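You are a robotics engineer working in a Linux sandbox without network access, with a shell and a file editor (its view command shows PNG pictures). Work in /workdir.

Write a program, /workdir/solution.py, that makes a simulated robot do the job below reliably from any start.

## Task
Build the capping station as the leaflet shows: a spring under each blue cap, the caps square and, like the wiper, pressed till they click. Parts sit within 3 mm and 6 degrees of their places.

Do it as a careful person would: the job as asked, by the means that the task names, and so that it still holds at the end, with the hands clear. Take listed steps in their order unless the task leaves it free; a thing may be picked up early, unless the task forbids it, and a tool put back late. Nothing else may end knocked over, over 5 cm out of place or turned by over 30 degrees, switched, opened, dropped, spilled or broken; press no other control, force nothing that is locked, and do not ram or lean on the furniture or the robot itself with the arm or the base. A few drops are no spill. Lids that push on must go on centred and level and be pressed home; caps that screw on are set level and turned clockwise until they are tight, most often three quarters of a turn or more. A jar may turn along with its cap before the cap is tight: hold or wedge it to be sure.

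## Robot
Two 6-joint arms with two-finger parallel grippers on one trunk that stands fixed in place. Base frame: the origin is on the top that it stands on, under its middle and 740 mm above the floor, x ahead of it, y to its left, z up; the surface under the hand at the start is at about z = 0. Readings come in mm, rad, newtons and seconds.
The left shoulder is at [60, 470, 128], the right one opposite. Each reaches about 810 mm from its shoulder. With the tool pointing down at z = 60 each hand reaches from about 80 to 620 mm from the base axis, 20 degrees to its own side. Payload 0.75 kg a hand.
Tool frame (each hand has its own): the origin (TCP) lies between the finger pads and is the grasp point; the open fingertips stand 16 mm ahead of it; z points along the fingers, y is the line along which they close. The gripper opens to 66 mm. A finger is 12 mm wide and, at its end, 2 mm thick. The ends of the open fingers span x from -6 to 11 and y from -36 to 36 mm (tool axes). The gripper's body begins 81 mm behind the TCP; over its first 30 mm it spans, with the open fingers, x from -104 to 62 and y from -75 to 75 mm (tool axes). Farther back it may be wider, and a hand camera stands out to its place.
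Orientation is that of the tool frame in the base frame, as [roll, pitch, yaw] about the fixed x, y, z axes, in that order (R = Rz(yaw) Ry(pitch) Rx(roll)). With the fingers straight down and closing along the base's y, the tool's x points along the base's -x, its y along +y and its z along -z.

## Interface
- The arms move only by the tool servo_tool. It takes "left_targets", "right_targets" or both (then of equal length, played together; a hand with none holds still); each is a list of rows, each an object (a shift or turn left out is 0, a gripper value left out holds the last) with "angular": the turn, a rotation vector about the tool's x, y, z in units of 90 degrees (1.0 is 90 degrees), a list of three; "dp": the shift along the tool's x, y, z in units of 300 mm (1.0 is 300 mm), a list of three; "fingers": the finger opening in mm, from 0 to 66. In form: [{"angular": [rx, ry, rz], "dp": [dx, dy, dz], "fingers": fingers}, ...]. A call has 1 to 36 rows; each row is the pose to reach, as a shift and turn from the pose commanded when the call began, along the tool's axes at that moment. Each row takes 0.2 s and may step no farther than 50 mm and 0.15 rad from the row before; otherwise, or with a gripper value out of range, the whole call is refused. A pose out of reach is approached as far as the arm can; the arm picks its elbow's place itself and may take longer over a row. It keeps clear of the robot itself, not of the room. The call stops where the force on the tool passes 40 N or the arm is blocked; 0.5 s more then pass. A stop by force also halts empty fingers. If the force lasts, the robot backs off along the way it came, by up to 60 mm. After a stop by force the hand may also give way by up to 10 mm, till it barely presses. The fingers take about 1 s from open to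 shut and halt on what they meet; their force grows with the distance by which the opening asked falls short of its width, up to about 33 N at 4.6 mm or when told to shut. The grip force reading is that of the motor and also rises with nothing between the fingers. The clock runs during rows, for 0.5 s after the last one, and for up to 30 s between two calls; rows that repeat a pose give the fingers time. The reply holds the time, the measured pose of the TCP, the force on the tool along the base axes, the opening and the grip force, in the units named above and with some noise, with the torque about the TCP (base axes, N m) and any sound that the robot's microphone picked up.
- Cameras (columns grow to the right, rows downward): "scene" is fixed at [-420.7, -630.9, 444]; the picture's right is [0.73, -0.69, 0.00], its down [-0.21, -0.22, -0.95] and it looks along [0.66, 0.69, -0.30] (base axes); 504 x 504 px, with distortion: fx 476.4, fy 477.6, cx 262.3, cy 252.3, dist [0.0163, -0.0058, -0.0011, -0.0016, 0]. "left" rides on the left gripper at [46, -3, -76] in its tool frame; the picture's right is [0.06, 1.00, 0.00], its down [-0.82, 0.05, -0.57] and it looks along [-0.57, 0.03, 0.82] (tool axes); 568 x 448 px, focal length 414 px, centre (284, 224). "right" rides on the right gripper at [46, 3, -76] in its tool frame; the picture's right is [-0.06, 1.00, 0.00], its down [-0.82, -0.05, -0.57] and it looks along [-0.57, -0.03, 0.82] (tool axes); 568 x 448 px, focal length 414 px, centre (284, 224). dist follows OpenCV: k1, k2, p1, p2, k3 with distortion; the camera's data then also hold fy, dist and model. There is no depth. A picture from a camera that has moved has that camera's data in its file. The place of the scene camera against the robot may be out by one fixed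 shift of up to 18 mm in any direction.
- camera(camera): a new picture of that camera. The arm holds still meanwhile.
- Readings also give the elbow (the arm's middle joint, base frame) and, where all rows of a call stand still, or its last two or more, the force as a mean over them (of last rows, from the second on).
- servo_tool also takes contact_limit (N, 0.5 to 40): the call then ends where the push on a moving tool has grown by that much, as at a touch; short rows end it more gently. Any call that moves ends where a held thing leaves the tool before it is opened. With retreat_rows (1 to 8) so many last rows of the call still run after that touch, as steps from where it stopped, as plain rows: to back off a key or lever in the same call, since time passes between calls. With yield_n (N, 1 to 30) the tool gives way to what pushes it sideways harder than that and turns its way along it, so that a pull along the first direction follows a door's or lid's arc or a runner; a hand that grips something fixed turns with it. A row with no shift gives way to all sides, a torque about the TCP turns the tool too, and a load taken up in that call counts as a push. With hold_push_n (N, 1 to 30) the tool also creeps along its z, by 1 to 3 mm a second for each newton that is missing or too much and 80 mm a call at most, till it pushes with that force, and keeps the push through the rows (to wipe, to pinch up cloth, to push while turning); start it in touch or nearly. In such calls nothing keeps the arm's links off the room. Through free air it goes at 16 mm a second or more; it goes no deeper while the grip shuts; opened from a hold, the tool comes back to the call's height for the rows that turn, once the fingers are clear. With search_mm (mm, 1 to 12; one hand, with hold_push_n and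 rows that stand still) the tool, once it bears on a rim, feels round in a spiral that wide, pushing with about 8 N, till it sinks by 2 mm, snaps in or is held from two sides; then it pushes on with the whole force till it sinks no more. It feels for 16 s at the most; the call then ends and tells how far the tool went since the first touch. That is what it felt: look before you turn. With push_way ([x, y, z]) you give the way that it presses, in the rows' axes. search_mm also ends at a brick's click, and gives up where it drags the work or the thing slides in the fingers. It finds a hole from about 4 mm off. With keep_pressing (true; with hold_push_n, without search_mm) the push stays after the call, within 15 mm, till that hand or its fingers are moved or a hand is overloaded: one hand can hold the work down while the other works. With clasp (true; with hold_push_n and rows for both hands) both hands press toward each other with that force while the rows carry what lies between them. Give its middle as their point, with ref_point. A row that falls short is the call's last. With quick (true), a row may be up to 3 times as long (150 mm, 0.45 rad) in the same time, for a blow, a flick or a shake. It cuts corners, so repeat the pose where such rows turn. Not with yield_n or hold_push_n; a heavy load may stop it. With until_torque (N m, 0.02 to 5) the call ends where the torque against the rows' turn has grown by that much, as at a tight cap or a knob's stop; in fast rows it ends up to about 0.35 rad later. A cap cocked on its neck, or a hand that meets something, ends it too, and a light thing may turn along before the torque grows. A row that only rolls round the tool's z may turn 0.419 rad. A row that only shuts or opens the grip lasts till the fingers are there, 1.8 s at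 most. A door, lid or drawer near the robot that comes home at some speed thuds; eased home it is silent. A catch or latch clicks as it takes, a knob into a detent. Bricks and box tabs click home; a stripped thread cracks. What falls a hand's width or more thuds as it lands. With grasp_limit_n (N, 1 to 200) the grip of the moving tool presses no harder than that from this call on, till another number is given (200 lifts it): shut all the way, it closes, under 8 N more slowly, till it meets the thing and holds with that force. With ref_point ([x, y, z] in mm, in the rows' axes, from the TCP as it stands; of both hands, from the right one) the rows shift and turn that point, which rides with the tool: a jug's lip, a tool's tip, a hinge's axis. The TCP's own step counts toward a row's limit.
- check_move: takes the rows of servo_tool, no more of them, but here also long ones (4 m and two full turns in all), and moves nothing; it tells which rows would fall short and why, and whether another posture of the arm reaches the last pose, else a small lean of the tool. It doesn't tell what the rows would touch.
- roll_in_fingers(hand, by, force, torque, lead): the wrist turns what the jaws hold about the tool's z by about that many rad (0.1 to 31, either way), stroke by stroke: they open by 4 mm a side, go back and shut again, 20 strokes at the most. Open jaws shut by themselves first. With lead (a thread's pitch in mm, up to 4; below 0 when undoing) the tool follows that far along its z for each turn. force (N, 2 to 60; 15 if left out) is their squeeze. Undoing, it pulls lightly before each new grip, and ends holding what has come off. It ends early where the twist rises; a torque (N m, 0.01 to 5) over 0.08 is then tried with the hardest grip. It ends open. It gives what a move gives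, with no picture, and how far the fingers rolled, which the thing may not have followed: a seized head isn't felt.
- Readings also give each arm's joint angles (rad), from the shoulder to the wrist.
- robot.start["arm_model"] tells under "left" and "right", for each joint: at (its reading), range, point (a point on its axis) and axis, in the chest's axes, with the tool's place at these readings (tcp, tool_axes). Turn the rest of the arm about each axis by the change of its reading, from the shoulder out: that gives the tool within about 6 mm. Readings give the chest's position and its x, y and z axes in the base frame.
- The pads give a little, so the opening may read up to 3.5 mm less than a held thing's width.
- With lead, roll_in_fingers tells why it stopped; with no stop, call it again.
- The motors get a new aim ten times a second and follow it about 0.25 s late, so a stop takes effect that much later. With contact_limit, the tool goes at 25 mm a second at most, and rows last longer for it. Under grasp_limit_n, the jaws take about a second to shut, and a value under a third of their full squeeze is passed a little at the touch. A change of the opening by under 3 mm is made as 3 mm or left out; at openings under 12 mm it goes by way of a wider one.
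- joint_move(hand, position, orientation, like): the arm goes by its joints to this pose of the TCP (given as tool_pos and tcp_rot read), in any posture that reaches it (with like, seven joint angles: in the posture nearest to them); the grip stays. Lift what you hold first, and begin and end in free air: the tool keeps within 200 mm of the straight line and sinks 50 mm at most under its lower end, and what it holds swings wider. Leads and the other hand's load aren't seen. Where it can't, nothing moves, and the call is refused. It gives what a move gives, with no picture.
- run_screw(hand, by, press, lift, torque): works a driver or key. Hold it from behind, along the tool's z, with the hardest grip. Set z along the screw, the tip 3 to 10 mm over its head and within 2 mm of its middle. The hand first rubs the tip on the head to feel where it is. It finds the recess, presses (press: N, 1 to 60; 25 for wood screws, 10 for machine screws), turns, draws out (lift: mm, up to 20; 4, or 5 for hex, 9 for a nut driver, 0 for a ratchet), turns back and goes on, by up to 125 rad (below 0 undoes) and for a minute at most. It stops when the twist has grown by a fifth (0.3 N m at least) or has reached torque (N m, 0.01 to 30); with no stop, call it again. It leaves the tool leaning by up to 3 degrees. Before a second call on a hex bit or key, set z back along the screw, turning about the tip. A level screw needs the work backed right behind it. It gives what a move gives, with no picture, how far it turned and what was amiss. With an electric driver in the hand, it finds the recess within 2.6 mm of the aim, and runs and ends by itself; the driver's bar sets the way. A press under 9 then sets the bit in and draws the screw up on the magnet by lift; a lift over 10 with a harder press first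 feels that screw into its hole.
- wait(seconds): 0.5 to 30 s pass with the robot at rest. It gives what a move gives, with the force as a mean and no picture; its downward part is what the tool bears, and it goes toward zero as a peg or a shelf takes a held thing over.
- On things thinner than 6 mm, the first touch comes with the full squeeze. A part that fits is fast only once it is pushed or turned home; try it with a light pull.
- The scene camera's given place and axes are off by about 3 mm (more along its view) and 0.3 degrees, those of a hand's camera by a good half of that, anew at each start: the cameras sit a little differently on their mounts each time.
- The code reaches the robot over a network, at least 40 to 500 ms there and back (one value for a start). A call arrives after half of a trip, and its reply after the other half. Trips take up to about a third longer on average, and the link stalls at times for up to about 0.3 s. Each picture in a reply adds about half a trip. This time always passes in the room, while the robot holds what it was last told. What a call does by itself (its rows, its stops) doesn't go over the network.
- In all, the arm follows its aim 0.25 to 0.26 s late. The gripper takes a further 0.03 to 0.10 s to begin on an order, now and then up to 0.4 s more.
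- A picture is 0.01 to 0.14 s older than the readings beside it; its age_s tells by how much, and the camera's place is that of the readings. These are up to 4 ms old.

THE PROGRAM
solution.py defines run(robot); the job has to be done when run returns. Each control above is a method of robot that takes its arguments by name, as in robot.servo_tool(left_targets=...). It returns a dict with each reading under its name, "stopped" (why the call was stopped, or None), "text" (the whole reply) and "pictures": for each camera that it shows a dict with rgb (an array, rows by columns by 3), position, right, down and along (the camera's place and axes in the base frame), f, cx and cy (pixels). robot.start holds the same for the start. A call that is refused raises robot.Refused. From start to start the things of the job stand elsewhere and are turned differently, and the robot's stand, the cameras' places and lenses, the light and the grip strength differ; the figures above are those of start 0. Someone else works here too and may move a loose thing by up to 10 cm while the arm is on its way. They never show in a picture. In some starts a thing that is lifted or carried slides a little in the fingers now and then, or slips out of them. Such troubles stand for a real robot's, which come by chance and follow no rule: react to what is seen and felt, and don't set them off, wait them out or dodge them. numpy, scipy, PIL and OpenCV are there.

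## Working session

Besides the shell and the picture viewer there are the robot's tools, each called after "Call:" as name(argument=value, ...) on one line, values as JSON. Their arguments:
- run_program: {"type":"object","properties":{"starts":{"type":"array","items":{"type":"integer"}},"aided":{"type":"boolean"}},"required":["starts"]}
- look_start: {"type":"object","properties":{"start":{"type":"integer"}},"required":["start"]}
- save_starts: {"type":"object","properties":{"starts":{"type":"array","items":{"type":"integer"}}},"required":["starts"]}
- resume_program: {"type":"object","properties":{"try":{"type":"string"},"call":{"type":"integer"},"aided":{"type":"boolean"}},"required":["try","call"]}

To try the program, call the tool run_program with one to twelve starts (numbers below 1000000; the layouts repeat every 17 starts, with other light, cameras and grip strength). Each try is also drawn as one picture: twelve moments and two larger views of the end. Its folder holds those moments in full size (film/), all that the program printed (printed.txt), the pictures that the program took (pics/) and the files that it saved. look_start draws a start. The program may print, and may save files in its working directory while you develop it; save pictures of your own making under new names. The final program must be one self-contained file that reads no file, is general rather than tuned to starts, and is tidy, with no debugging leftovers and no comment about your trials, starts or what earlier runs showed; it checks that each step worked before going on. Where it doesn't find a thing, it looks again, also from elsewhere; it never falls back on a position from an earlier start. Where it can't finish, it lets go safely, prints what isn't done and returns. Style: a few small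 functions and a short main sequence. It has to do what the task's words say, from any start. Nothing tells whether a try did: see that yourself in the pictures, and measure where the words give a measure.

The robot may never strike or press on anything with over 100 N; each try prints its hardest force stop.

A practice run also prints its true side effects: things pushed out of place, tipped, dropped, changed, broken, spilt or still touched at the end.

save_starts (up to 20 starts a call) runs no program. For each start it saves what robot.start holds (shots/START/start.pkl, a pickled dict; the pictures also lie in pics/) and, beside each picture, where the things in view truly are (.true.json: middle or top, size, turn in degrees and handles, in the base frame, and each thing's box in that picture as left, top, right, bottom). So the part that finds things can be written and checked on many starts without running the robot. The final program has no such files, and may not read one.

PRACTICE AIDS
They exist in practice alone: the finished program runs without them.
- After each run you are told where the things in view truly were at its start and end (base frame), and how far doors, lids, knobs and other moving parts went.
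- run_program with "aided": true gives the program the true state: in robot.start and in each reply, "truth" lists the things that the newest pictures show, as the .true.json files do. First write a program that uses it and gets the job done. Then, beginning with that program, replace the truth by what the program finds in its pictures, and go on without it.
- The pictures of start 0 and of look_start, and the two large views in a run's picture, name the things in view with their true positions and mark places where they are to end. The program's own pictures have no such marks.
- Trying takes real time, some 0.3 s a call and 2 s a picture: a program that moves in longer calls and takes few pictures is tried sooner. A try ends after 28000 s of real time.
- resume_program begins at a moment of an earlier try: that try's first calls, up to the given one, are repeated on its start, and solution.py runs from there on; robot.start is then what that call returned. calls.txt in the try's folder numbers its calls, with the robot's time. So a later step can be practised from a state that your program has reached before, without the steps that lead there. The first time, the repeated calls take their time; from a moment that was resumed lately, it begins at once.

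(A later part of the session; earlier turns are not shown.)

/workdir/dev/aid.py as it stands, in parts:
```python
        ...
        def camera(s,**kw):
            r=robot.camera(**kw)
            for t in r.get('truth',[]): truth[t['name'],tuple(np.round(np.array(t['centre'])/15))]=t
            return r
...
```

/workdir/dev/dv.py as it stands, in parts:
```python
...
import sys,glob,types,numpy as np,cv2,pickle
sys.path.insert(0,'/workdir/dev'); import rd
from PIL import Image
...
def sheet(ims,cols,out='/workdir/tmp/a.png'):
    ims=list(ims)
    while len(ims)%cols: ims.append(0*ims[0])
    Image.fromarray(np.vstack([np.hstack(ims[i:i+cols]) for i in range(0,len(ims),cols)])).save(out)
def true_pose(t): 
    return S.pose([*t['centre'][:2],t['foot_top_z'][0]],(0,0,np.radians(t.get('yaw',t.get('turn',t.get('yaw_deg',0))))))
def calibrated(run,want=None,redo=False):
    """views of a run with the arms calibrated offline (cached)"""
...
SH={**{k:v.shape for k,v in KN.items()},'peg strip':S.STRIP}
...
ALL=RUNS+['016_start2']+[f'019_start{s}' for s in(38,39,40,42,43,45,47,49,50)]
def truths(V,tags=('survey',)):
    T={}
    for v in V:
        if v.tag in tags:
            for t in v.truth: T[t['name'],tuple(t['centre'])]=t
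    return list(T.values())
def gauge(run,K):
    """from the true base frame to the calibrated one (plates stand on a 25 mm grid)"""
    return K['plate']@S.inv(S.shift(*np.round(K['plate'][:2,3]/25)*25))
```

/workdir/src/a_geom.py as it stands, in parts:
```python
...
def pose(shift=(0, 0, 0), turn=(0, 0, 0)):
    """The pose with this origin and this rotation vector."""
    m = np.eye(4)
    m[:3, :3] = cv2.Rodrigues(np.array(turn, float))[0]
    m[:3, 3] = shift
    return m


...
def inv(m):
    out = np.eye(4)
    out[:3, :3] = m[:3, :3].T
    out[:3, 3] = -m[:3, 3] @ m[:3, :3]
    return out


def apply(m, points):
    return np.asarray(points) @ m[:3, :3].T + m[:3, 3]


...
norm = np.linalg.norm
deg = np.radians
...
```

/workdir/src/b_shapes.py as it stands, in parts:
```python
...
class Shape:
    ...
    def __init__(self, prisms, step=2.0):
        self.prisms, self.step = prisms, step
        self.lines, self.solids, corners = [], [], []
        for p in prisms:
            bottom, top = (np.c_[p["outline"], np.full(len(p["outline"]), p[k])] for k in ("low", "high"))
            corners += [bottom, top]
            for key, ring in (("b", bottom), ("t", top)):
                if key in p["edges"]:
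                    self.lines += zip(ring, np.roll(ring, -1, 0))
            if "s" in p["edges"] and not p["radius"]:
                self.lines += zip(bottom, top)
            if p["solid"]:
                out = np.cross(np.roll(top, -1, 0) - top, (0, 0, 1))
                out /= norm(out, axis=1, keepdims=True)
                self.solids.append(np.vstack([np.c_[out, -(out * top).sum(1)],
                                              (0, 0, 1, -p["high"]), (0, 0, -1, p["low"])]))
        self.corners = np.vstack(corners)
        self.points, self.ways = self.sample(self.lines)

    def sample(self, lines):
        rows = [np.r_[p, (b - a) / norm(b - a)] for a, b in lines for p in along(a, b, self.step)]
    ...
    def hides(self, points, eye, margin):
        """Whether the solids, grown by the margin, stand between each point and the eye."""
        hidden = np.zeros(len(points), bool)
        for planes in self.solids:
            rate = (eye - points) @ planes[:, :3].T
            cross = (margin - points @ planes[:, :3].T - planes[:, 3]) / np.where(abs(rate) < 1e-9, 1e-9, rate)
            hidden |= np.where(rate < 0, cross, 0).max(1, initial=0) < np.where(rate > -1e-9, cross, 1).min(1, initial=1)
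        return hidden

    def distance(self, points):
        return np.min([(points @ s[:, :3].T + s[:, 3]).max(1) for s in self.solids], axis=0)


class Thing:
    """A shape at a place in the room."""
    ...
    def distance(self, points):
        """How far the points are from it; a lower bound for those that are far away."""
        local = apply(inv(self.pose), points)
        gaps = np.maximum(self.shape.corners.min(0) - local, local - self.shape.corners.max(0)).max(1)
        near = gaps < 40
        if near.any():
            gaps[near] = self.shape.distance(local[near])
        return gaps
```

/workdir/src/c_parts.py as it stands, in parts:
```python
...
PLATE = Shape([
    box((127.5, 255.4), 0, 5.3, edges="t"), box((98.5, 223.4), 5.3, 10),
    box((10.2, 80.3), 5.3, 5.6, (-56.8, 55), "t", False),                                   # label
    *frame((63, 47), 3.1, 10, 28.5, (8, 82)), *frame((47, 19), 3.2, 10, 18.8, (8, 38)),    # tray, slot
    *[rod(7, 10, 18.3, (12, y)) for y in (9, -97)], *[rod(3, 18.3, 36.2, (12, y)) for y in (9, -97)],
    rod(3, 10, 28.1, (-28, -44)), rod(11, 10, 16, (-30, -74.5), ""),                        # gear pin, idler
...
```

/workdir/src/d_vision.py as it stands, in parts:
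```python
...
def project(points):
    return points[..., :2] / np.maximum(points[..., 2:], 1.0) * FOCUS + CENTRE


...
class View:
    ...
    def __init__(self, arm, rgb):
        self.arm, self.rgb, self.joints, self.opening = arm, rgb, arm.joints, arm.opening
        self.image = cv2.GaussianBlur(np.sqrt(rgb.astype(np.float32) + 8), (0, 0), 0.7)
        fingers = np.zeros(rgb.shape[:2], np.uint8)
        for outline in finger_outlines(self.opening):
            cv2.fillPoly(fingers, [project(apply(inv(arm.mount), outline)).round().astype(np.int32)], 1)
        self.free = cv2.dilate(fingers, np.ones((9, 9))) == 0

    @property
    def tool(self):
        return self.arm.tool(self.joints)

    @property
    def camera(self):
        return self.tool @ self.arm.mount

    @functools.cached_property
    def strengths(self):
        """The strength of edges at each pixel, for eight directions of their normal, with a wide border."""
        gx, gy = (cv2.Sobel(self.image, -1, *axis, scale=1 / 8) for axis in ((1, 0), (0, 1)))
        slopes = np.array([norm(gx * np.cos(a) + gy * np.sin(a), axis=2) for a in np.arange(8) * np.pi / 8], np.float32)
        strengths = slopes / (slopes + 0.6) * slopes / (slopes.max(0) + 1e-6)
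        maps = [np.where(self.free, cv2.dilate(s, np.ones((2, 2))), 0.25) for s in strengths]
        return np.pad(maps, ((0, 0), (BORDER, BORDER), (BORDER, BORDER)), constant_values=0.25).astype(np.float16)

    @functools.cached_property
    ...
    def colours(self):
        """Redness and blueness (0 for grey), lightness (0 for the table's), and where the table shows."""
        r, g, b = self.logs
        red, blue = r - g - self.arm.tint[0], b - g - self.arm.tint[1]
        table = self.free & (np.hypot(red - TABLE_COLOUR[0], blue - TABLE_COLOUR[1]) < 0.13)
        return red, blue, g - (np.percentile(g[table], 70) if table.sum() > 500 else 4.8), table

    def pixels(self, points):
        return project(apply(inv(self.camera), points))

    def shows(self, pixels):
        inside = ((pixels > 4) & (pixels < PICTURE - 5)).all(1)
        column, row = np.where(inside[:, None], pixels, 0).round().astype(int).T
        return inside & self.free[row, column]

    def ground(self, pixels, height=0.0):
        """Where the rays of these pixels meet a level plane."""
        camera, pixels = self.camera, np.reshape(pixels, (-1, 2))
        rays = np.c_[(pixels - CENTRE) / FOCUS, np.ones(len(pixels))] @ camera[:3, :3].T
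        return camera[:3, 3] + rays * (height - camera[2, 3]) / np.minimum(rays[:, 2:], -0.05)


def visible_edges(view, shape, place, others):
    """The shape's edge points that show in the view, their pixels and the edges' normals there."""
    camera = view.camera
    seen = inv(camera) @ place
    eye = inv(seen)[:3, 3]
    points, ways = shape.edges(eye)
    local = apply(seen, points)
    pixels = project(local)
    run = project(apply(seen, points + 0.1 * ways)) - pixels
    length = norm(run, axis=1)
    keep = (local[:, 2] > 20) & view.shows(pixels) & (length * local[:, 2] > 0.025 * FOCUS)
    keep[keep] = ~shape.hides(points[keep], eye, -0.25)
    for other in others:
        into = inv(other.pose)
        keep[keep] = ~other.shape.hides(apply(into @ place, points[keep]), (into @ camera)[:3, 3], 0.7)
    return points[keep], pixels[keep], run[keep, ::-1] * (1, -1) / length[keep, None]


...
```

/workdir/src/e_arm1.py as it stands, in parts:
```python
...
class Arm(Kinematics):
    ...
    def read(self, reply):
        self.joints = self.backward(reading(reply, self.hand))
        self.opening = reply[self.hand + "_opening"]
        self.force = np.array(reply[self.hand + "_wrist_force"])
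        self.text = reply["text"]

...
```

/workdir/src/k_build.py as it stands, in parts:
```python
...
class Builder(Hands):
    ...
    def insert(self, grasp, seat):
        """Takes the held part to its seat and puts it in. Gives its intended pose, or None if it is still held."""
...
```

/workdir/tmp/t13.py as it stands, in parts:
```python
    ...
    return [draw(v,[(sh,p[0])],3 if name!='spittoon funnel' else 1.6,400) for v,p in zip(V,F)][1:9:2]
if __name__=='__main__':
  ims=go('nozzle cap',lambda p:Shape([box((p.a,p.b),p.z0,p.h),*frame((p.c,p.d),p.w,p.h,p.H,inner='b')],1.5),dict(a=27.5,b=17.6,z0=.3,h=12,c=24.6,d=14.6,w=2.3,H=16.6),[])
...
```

View /workdir/tmp/a.png

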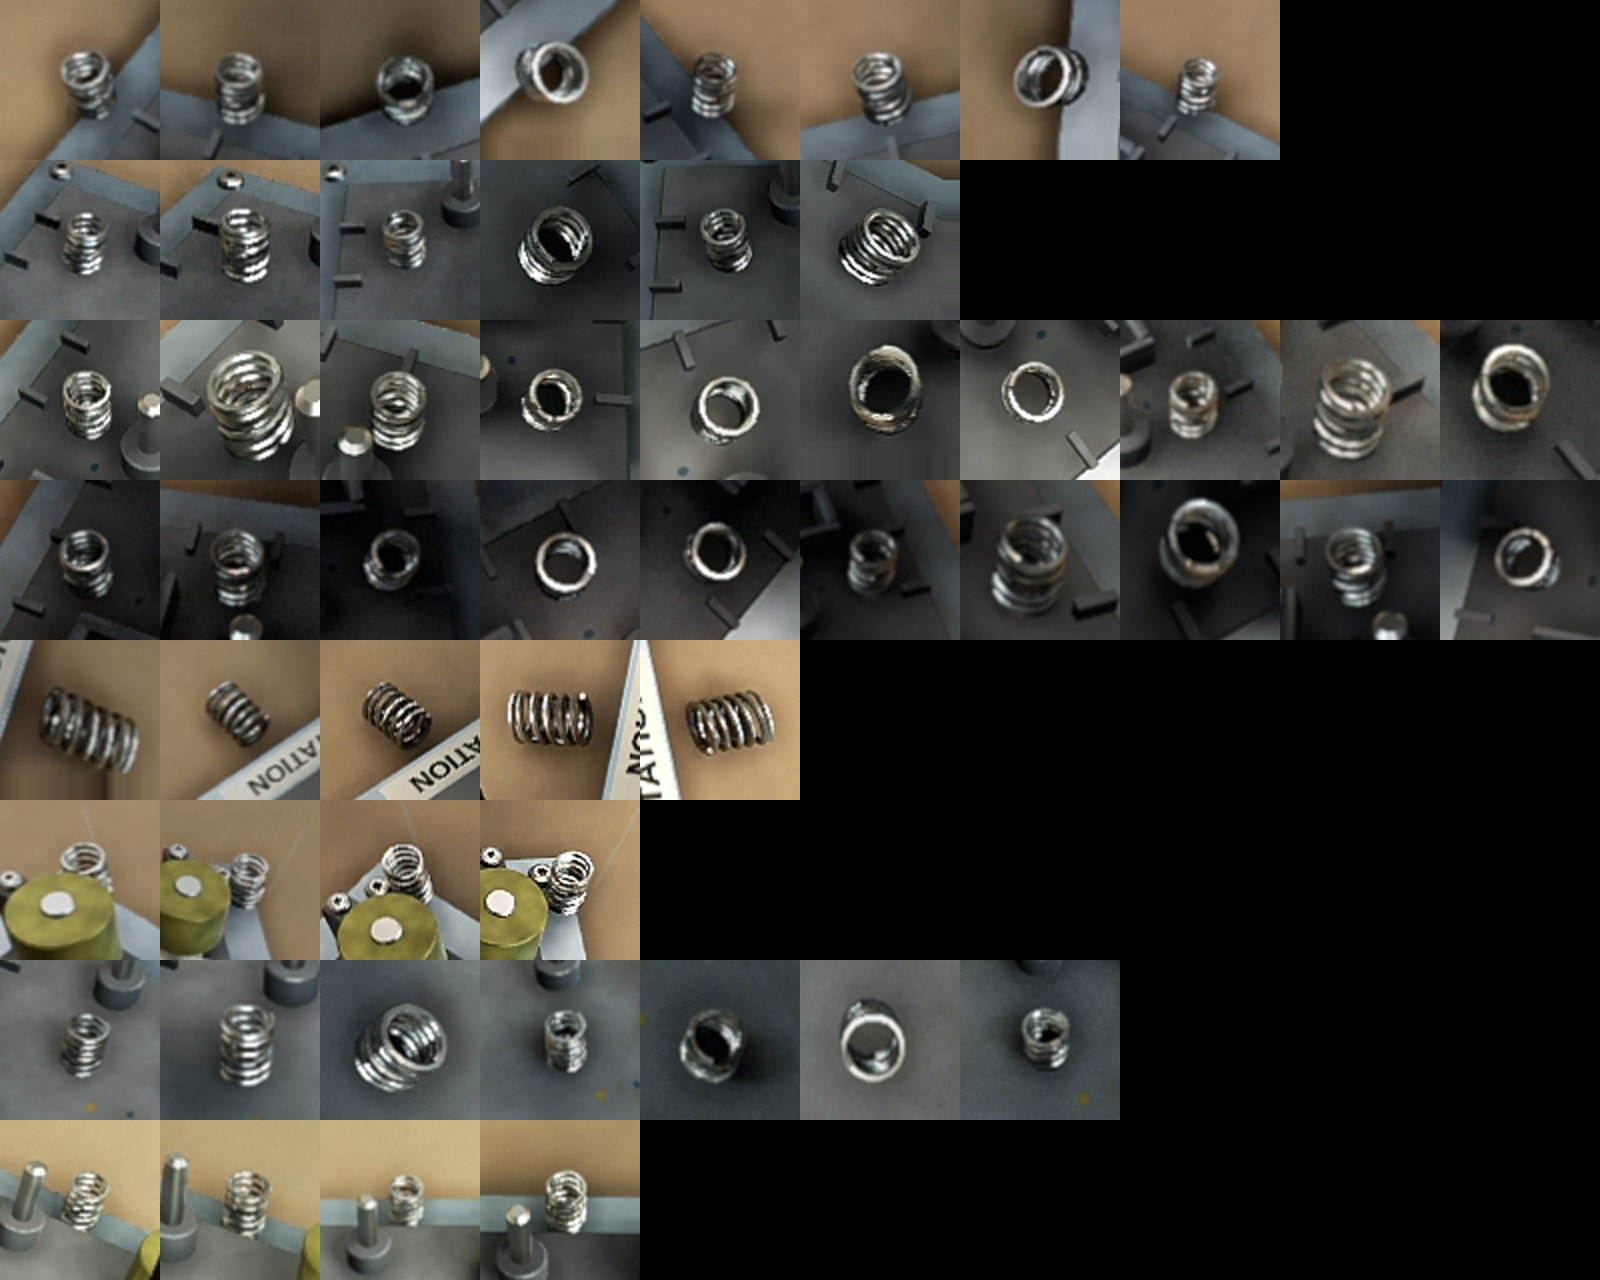

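```bash
cd /workdir && cat > tmp/t30.py <<'E'
import sys,time; sys.path.insert(0,'/workdir/dev')
from dv import *
def cover(v,things,grow=2.5):
    m=np.zeros(v.free.shape,np.uint8); into=inv(v.camera)
    for t in things:
        for p in t.shape.prisms:
            if np.ptp(p['outline'],axis=0).min()>90 and p['high']<=10: continue
            o=p['outline']; o=o+grow*np.sign(o-o.mean(0))*(0.8 if p['radius'] else 1)
            c=apply(into@t.pose,np.vstack([np.c_[o,np.full(len(o),z)] for z in(p['low'],p['high']+grow)]))
            if c[:,2].min()>20: cv2.fillConvexPoly(m,cv2.convexHull(project(c).round().astype(np.int32)),1)
    return m>0
def sparkle(v):
    g=np.log(cv2.GaussianBlur(v.rgb.astype(np.float32).mean(2),(0,0),.5)+12)
    k=cv2.getStructuringElement(cv2.MORPH_ELLIPSE,(7,7))
    return cv2.morphologyEx(g,cv2.MORPH_TOPHAT,k),cv2.morphologyEx(g,cv2.MORPH_BLACKHAT,k)
if __name__=='__main__':
  H=[];F=[];crops=[]
  for run in ALL:
    arms,V,K=calibrated(run,lambda v:v.tag in('survey','plate')); G=gauge(run,K)
    for v in V:
        P=lambda t:G@pose([*t['centre'][:2],t['foot_top_z'][0]],(0,0,deg(t['yaw']+90)))
        T=truths(V); things=[Thing(SH[t['name']],P(t)) for t in T if t['name'] in SH and 'spring' not in t['name']]
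        ok=v.free&~cover(v,things,5)&~cover(v,[Thing(PLATE,K['plate'])],2)
        top,black=sparkle(v); scale=414/(v.camera[2,3]*1.1)
        e=cv2.GaussianBlur((np.clip(top-.1,0,.5)*ok).astype(np.float32),(0,0),3.3*scale)
        pk=(e==cv2.dilate(e,np.ones((21,21))))&(e>.004); r,c=np.nonzero(pk); px=np.c_[c,r]
        g=v.ground(px,12); leaf=[t for t in T if 'leaf' in t['name']][0]; g0=v.ground(px,0); L=apply(inv(P(leaf)),g0)
        sp=np.array([apply(G,t['centre']) for t in T if 'spring' in t['name']]); spx=v.pixels(sp)
        inside=(g[:,0]>0)&(g[:,0]<600)&(g[:,1]>-500)&(g[:,1]<540)&~((L[:,0]>-102)&(abs(L[:,1])<290))&(norm(g[:,:2],axis=1)>75)&(norm(abs(g[:,:2])-(60,470),axis=1)>125)
        d=norm(px[:,None]-spx[None],axis=2)/scale
        for k,s in enumerate(spx):
            if v.shows(s+np.array([(0,0),(12,12),(-12,-12),(12,-12),(-12,12)])).all() and ok[int(s[1]),int(s[0])]: H.append((e[int(s[1])-4:int(s[1])+5,int(s[0])-4:int(s[0])+5].max(),run,v.n,k,s,v))
        for i in np.nonzero(inside&(d.min(1)>14))[0]: F.append((e[r[i],c[i]],run,v.n,apply(inv(K['plate']),g[i]),px[i],v))
  print(len(H),np.percentile([h[0] for h in H],(0,1,3,10,25,50,90))*100); print([(t,sum(f[0]>t for f in F)) for t in(.005,.01,.015,.02,.03,.04,.06)])
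  crop=lambda x:cv2.putText(cv2.resize(cv2.getRectSubPix(x[5].rgb,(60,60),tuple(map(float,x[4]))),(120,120)),f'{x[0]*100:.1f}',(2,12),0,.45,(255,255,0))
  sheet([crop(h) for h in sorted(H,key=lambda h:h[0])[:24]]+[crop(f) for f in sorted(F,key=lambda f:-f[0])[:96:2]],12)
E
time python tmp/t30.py
```

```text
400 [ 3.05  4.69  5.99  9.27 13.11 17.32 23.74]
[(0.005, np.int64(1540)), (0.01, np.int64(935)), (0.015, np.int64(679)), (0.02, np.int64(542)), (0.03, np.int64(399)), (0.04, np.int64(302)), (0.06, np.int64(157))]
real	0m20.474s
user	0m18.398s
sys	0m1.729s
```

View /workdir/tmp/a.png

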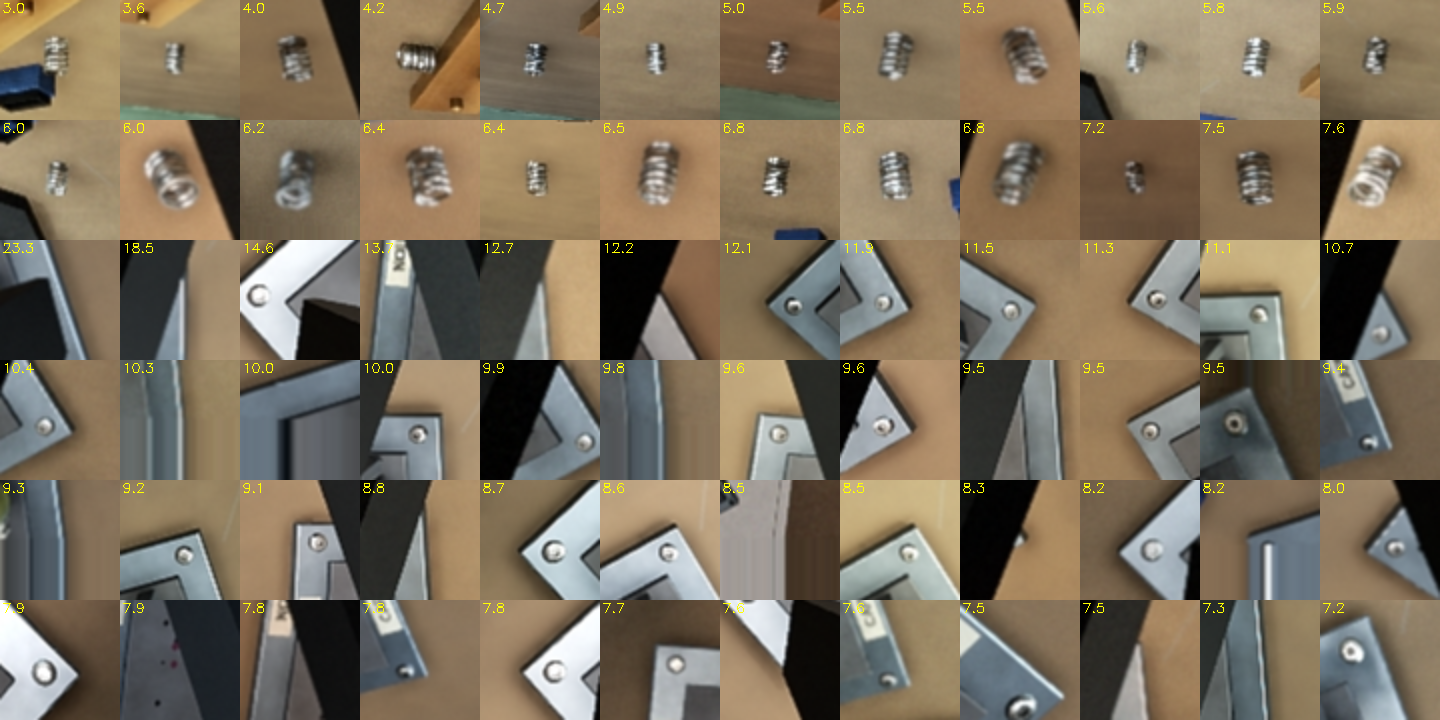

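```bash
cd /workdir && cat > tmp/t31.py <<'E'
import sys,time; sys.path.insert(0,'/workdir/dev'); sys.path.insert(0,'/workdir/tmp')
from dv import *
from t30 import cover
def variants(v,ok,scale):
    g=np.log(cv2.GaussianBlur(v.rgb.astype(np.float32).mean(2),(0,0),.5)+12); out={}
    B=lambda x:cv2.GaussianBlur((x*ok).astype(np.float32),(0,0),3.3*scale)
    for n in(5,7):
        k=cv2.getStructuringElement(cv2.MORPH_ELLIPSE,(n,n)); top,black=cv2.morphologyEx(g,cv2.MORPH_TOPHAT,k),cv2.morphologyEx(g,cv2.MORPH_BLACKHAT,k)
        out[f'top{n}']=B(np.clip(top-.08,0,.25)); out[f'both{n}']=np.sqrt(out[f'top{n}']*B(np.clip(black-.05,0,.25)))
        out[f'sum{n}']=B(np.clip(top+black-.08,0,.15))
    return out
H={};F={}
for run in ALL:
    arms,V,K=calibrated(run,lambda v:v.tag in('survey','plate')); G=gauge(run,K)
    for v in V:
        P=lambda t:G@pose([*t['centre'][:2],t['foot_top_z'][0]],(0,0,deg(t['yaw']+90)))
        T=truths(V); things=[Thing(SH[t['name']],P(t)) for t in T if t['name'] in SH and 'spring' not in t['name']]
        scale=414/(v.camera[2,3]*1.1)
        lines=np.zeros(v.free.shape,np.uint8)
        for p in PLATE.prisms[:2]:
            for z in(p['low'],p['high']):
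                c=apply(inv(v.camera)@K['plate'],np.c_[p['outline'],np.full(4,z)])
                if c[:,2].min()>20: cv2.polylines(lines,[project(c).round().astype(np.int32)],True,1,int(2.5*scale+1))
        ok=(cv2.erode(v.free.astype(np.uint8),np.ones((5,5)),borderValue=0)>0)&~cover(v,things,4)&~cover(v,[Thing(PLATE,K['plate'])],2)&(lines==0)
        sp=np.array([apply(G,t['centre']) for t in T if 'spring' in t['name']]); spx=v.pixels(sp); leaf=[t for t in T if 'leaf' in t['name']][0]
        for name,e in variants(v,ok,scale).items():
            pk=(e==cv2.dilate(e,np.ones((21,21))))&(e>.002); r,c=np.nonzero(pk); px=np.c_[c,r]
            g=v.ground(px,12); g0=v.ground(px,0); L=apply(inv(P(leaf)),g0)
            inside=(g[:,0]>0)&(g[:,0]<600)&(g[:,1]>-500)&(g[:,1]<540)&~((L[:,0]>-102)&(abs(L[:,1])<290))&(norm(g[:,:2],axis=1)>75)&(norm(abs(g[:,:2])-(60,470),axis=1)>125)
            d=norm(px[:,None]-spx[None],axis=2)/scale
            for k,s in enumerate(spx):
                if v.shows(s+np.array([(0,0),(12,12),(-12,-12),(12,-12),(-12,12)])).all() and ok[int(s[1]),int(s[0])]: H.setdefault(name,[]).append((e[int(s[1])-4:int(s[1])+5,int(s[0])-4:int(s[0])+5].max(),run,v.n,k,s,v))
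            for i in np.nonzero(inside&(d.min(1)>14))[0]: F.setdefault(name,[]).append((e[r[i],c[i]],run,v.n,apply(inv(K['plate']),g[i]),px[i],v))
for name in H:
    ts=np.percentile([h[0] for h in H[name]],(1,3,10,25,50)); print(name,ts*100,[int(sum(f[0]>t for f in F[name])) for t in ts])
name=sys.argv[1]
crop=lambda x:cv2.putText(cv2.resize(cv2.getRectSubPix(x[5].rgb,(60,60),tuple(map(float,x[4]))),(120,120)),f'{x[0]*100:.1f}',(2,12),0,.45,(255,255,0))
sheet([crop(h) for h in sorted(H[name],key=lambda h:h[0])[:24]]+[crop(f) for f in sorted(F[name],key=lambda f:-f[0])[:36]],12)
E
time python tmp/t31.py both7
```

```text
top5 [2.74 3.33 5.04 6.91 8.77] [8, 6, 1, 1, 0]
both5 [2.94 3.62 5.02 6.63 8.54] [12, 4, 1, 1, 1]
sum5 [ 3.78  5.03  7.01  8.69 10.8 ] [40, 20, 4, 1, 1]
top7 [ 3.32  4.44  7.18  9.16 11.11] [26, 12, 2, 0, 0]
both7 [ 3.52  4.62  6.96  9.   11.26] [17, 10, 1, 1, 0]
sum7 [ 4.34  5.89  8.41 10.65 12.18] [119, 38, 9, 1, 1]
real	0m31.097s
user	0m28.705s
sys	0m1.920s
```

```bash
cd /workdir && python - <<'E'
import re
s=open('src/b_shapes.py').read()
s=s.replace('''        self.lines, self.solids, corners = [], [], []
''','''        self.lines, self.solids, self.balls, corners = [], [], [], []
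''')
s=s.replace('''                                              (0, 0, 1, -p["high"]), (0, 0, -1, p["low"])]))
''','''                                              (0, 0, 1, -p["high"]), (0, 0, -1, p["low"])]))
                middle = (bottom + top).mean(0) / 2
                self.balls.append((middle, norm(top - middle, axis=1).max()))
''')
s=s.replace('''        self.corners = np.vstack(corners)
''','''        self.corners = np.vstack(corners)
        self.middle = (self.corners.min(0) + self.corners.max(0)) / 2
        self.size = np.ptp(self.corners, axis=0)
''')
old=s[s.index('        hidden = np.zeros(len(points), bool)'):s.index('    def distance(self, points):\n        return np.min')]
new='''        hidden, rays = np.zeros(len(points), bool), (points - eye) / norm(points - eye, axis=1, keepdims=True)
        for planes, (middle, radius) in zip(self.solids, self.balls):
            near = (rays @ (middle - eye)) ** 2 > norm(middle - eye) ** 2 - (radius + 2 * abs(margin)) ** 2
            if near.any():
                rate = (eye - points[near]) @ planes[:, :3].T
                cross = (margin - points[near] @ planes[:, :3].T - planes[:, 3]) / np.where(abs(rate) < 1e-9, 1e-9, rate)
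                hidden[near] |= np.where(rate < 0, cross, 0).max(1) < np.where(rate > -1e-9, cross, 1).min(1)
        return hidden

'''
s=s.replace(old,new)
s=s.replace('''    def distance(self, points):
        """How far the points''','''    @property
    def middle(self):
        return apply(self.pose, self.shape.middle)

    def hides(self, points, eye, margin):
        into = inv(self.pose)
        return self.shape.hides(apply(into, points), apply(into, eye), margin)

    def distance(self, points):
        """How far the points''')
s=s.replace('''        local = apply(inv(self.pose), points)
        gaps = np.maximum(self.shape.corners.min(0) - local, local - self.shape.corners.max(0)).max(1)
''','''        local = apply(inv(self.pose), np.reshape(points, (-1, 3)))
        gaps = (abs(local - self.shape.middle) - self.shape.size / 2).max(1)
''')
open('src/b_shapes.py','w').write(s)

s=open('src/d_vision.py').read()
s=s.replace('''        into = inv(other.pose)
        keep[keep] = ~other.shape.hides(apply(into @ place, points[keep]), (into @ camera)[:3, 3], 0.7)
''','''        keep[keep] = ~other.hides(apply(place, points[keep]), camera[:3, 3], 0.7)
''')
open('src/d_vision.py','w').write(s)
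E
cat > tmp/t32.py <<'E'
# table extent and leaflet
import sys,time; sys.path.insert(0,'/workdir/dev')
from dv import *
GRID=np.mgrid[2:448:4,2:568:4][::-1].reshape(2,-1).T
ims=[]
for run in ALL:
    arms,V,K=calibrated(run,lambda v:v.tag=='survey'); G=gauge(run,K); leaf=[t for t in truths(V) if 'leaf' in t['name']][0]
    if len(V)>14: V=V[:7]+V[7:][:7]
    pts=np.vstack([v.ground(GRID)[cv2.erode(v.colours[3].astype(np.uint8),np.ones((9,9)))[GRID[:,1],GRID[:,0]]>0] for v in V])
    print(run,np.percentile(pts[:,:2],(0.05,0.5,99.5,99.95),axis=0).T.round().tolist(),leaf['centre'])
    im=np.zeros((400,300,3),np.uint8)
    for v in V:
        g=v.ground(GRID); ok=v.free[GRID[:,1],GRID[:,0]]; r=((750-g[:,1])/3.6).astype(int); c=((g[:,0]+220)/3.6).astype(int); ok&=(r>=0)&(r<400)&(c>=0)&(c<300)
        im[r[ok],c[ok]]=v.rgb[GRID[ok,1],GRID[ok,0]]
    for y in(575,-530): cv2.line(im,(0,int((750-y)/3.6)),(300,int((750-y)/3.6)),(255,0,0))
    cv2.putText(im,run,(0,12),0,.4,(255,255,0)); ims.append(im)
sheet(ims,6)
E
python tmp/t32.py
```

```text
010_start17 [[-79.0, -47.0, 808.0, 902.0], [-582.0, -572.0, 608.0, 625.0]] [619.0, 59.0, 133.0]
011_start18 [[-83.0, -67.0, 772.0, 870.0], [-580.0, -571.0, 607.0, 627.0]] [614.0, -77.0, 133.0]
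011_start20 [[-129.0, -105.0, 805.0, 888.0], [-579.0, -570.0, 600.0, 625.0]] [554.0, -16.0, 133.0]
011_start24 [[-75.0, -65.0, 808.0, 891.0], [-572.0, -555.0, 616.0, 632.0]] [540.0, -96.0, 133.0]
011_start27 [[-87.0, -70.0, 773.0, 837.0], [-530.0, -522.0, 638.0, 672.0]] [603.0, 99.0, 133.0]
011_start29 [[-81.0, -63.0, 796.0, 851.0], [-541.0, -526.0, 641.0, 673.0]] [601.0, 70.0, 133.0]
011_start31 [[-84.0, -73.0, 782.0, 851.0], [-575.0, -563.0, 599.0, 627.0]] [624.0, 29.0, 133.0]
016_start2 [[-82.0, -69.0, 813.0, 872.0], [-578.0, -565.0, 612.0, 630.0]] [626.0, 57.0, 133.0]
019_start38 [[-86.0, -72.0, 780.0, 860.0], [-581.0, -572.0, 593.0, 623.0]] [615.0, 0.0, 133.0]
019_start39 [[-88.0, -60.0, 795.0, 854.0], [-547.0, -524.0, 630.0, 674.0]] [535.0, 147.0, 133.0]
019_start40 [[-75.0, -49.0, 796.0, 875.0], [-628.0, -605.0, 566.0, 577.0]] [624.0, 22.0, 133.0]
019_start42 [[-82.0, -69.0, 813.0, 878.0], [-582.0, -572.0, 600.0, 623.0]] [617.0, 45.0, 133.0]
019_start43 [[-122.0, -85.0, 824.0, 861.0], [-625.0, -597.0, 571.0, 580.0]] [578.0, -53.0, 133.0]
019_start45 [[-77.0, -35.0, 824.0, 875.0], [-581.0, -572.0, 610.0, 625.0]] [578.0, 11.0, 133.0]
019_start47 [[2.0, 31.0, 792.0, 852.0], [-577.0, -565.0, 606.0, 627.0]] [607.0, -20.0, 133.0]
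019_start49 [[-38.0, -6.0, 799.0, 875.0], [-579.0, -570.0, 598.0, 624.0]] [618.0, -45.0, 133.0]
019_start50 [[-81.0, -65.0, 813.0, 864.0], [-531.0, -522.0, 636.0, 673.0]] [597.0, 54.0, 133.0]
```

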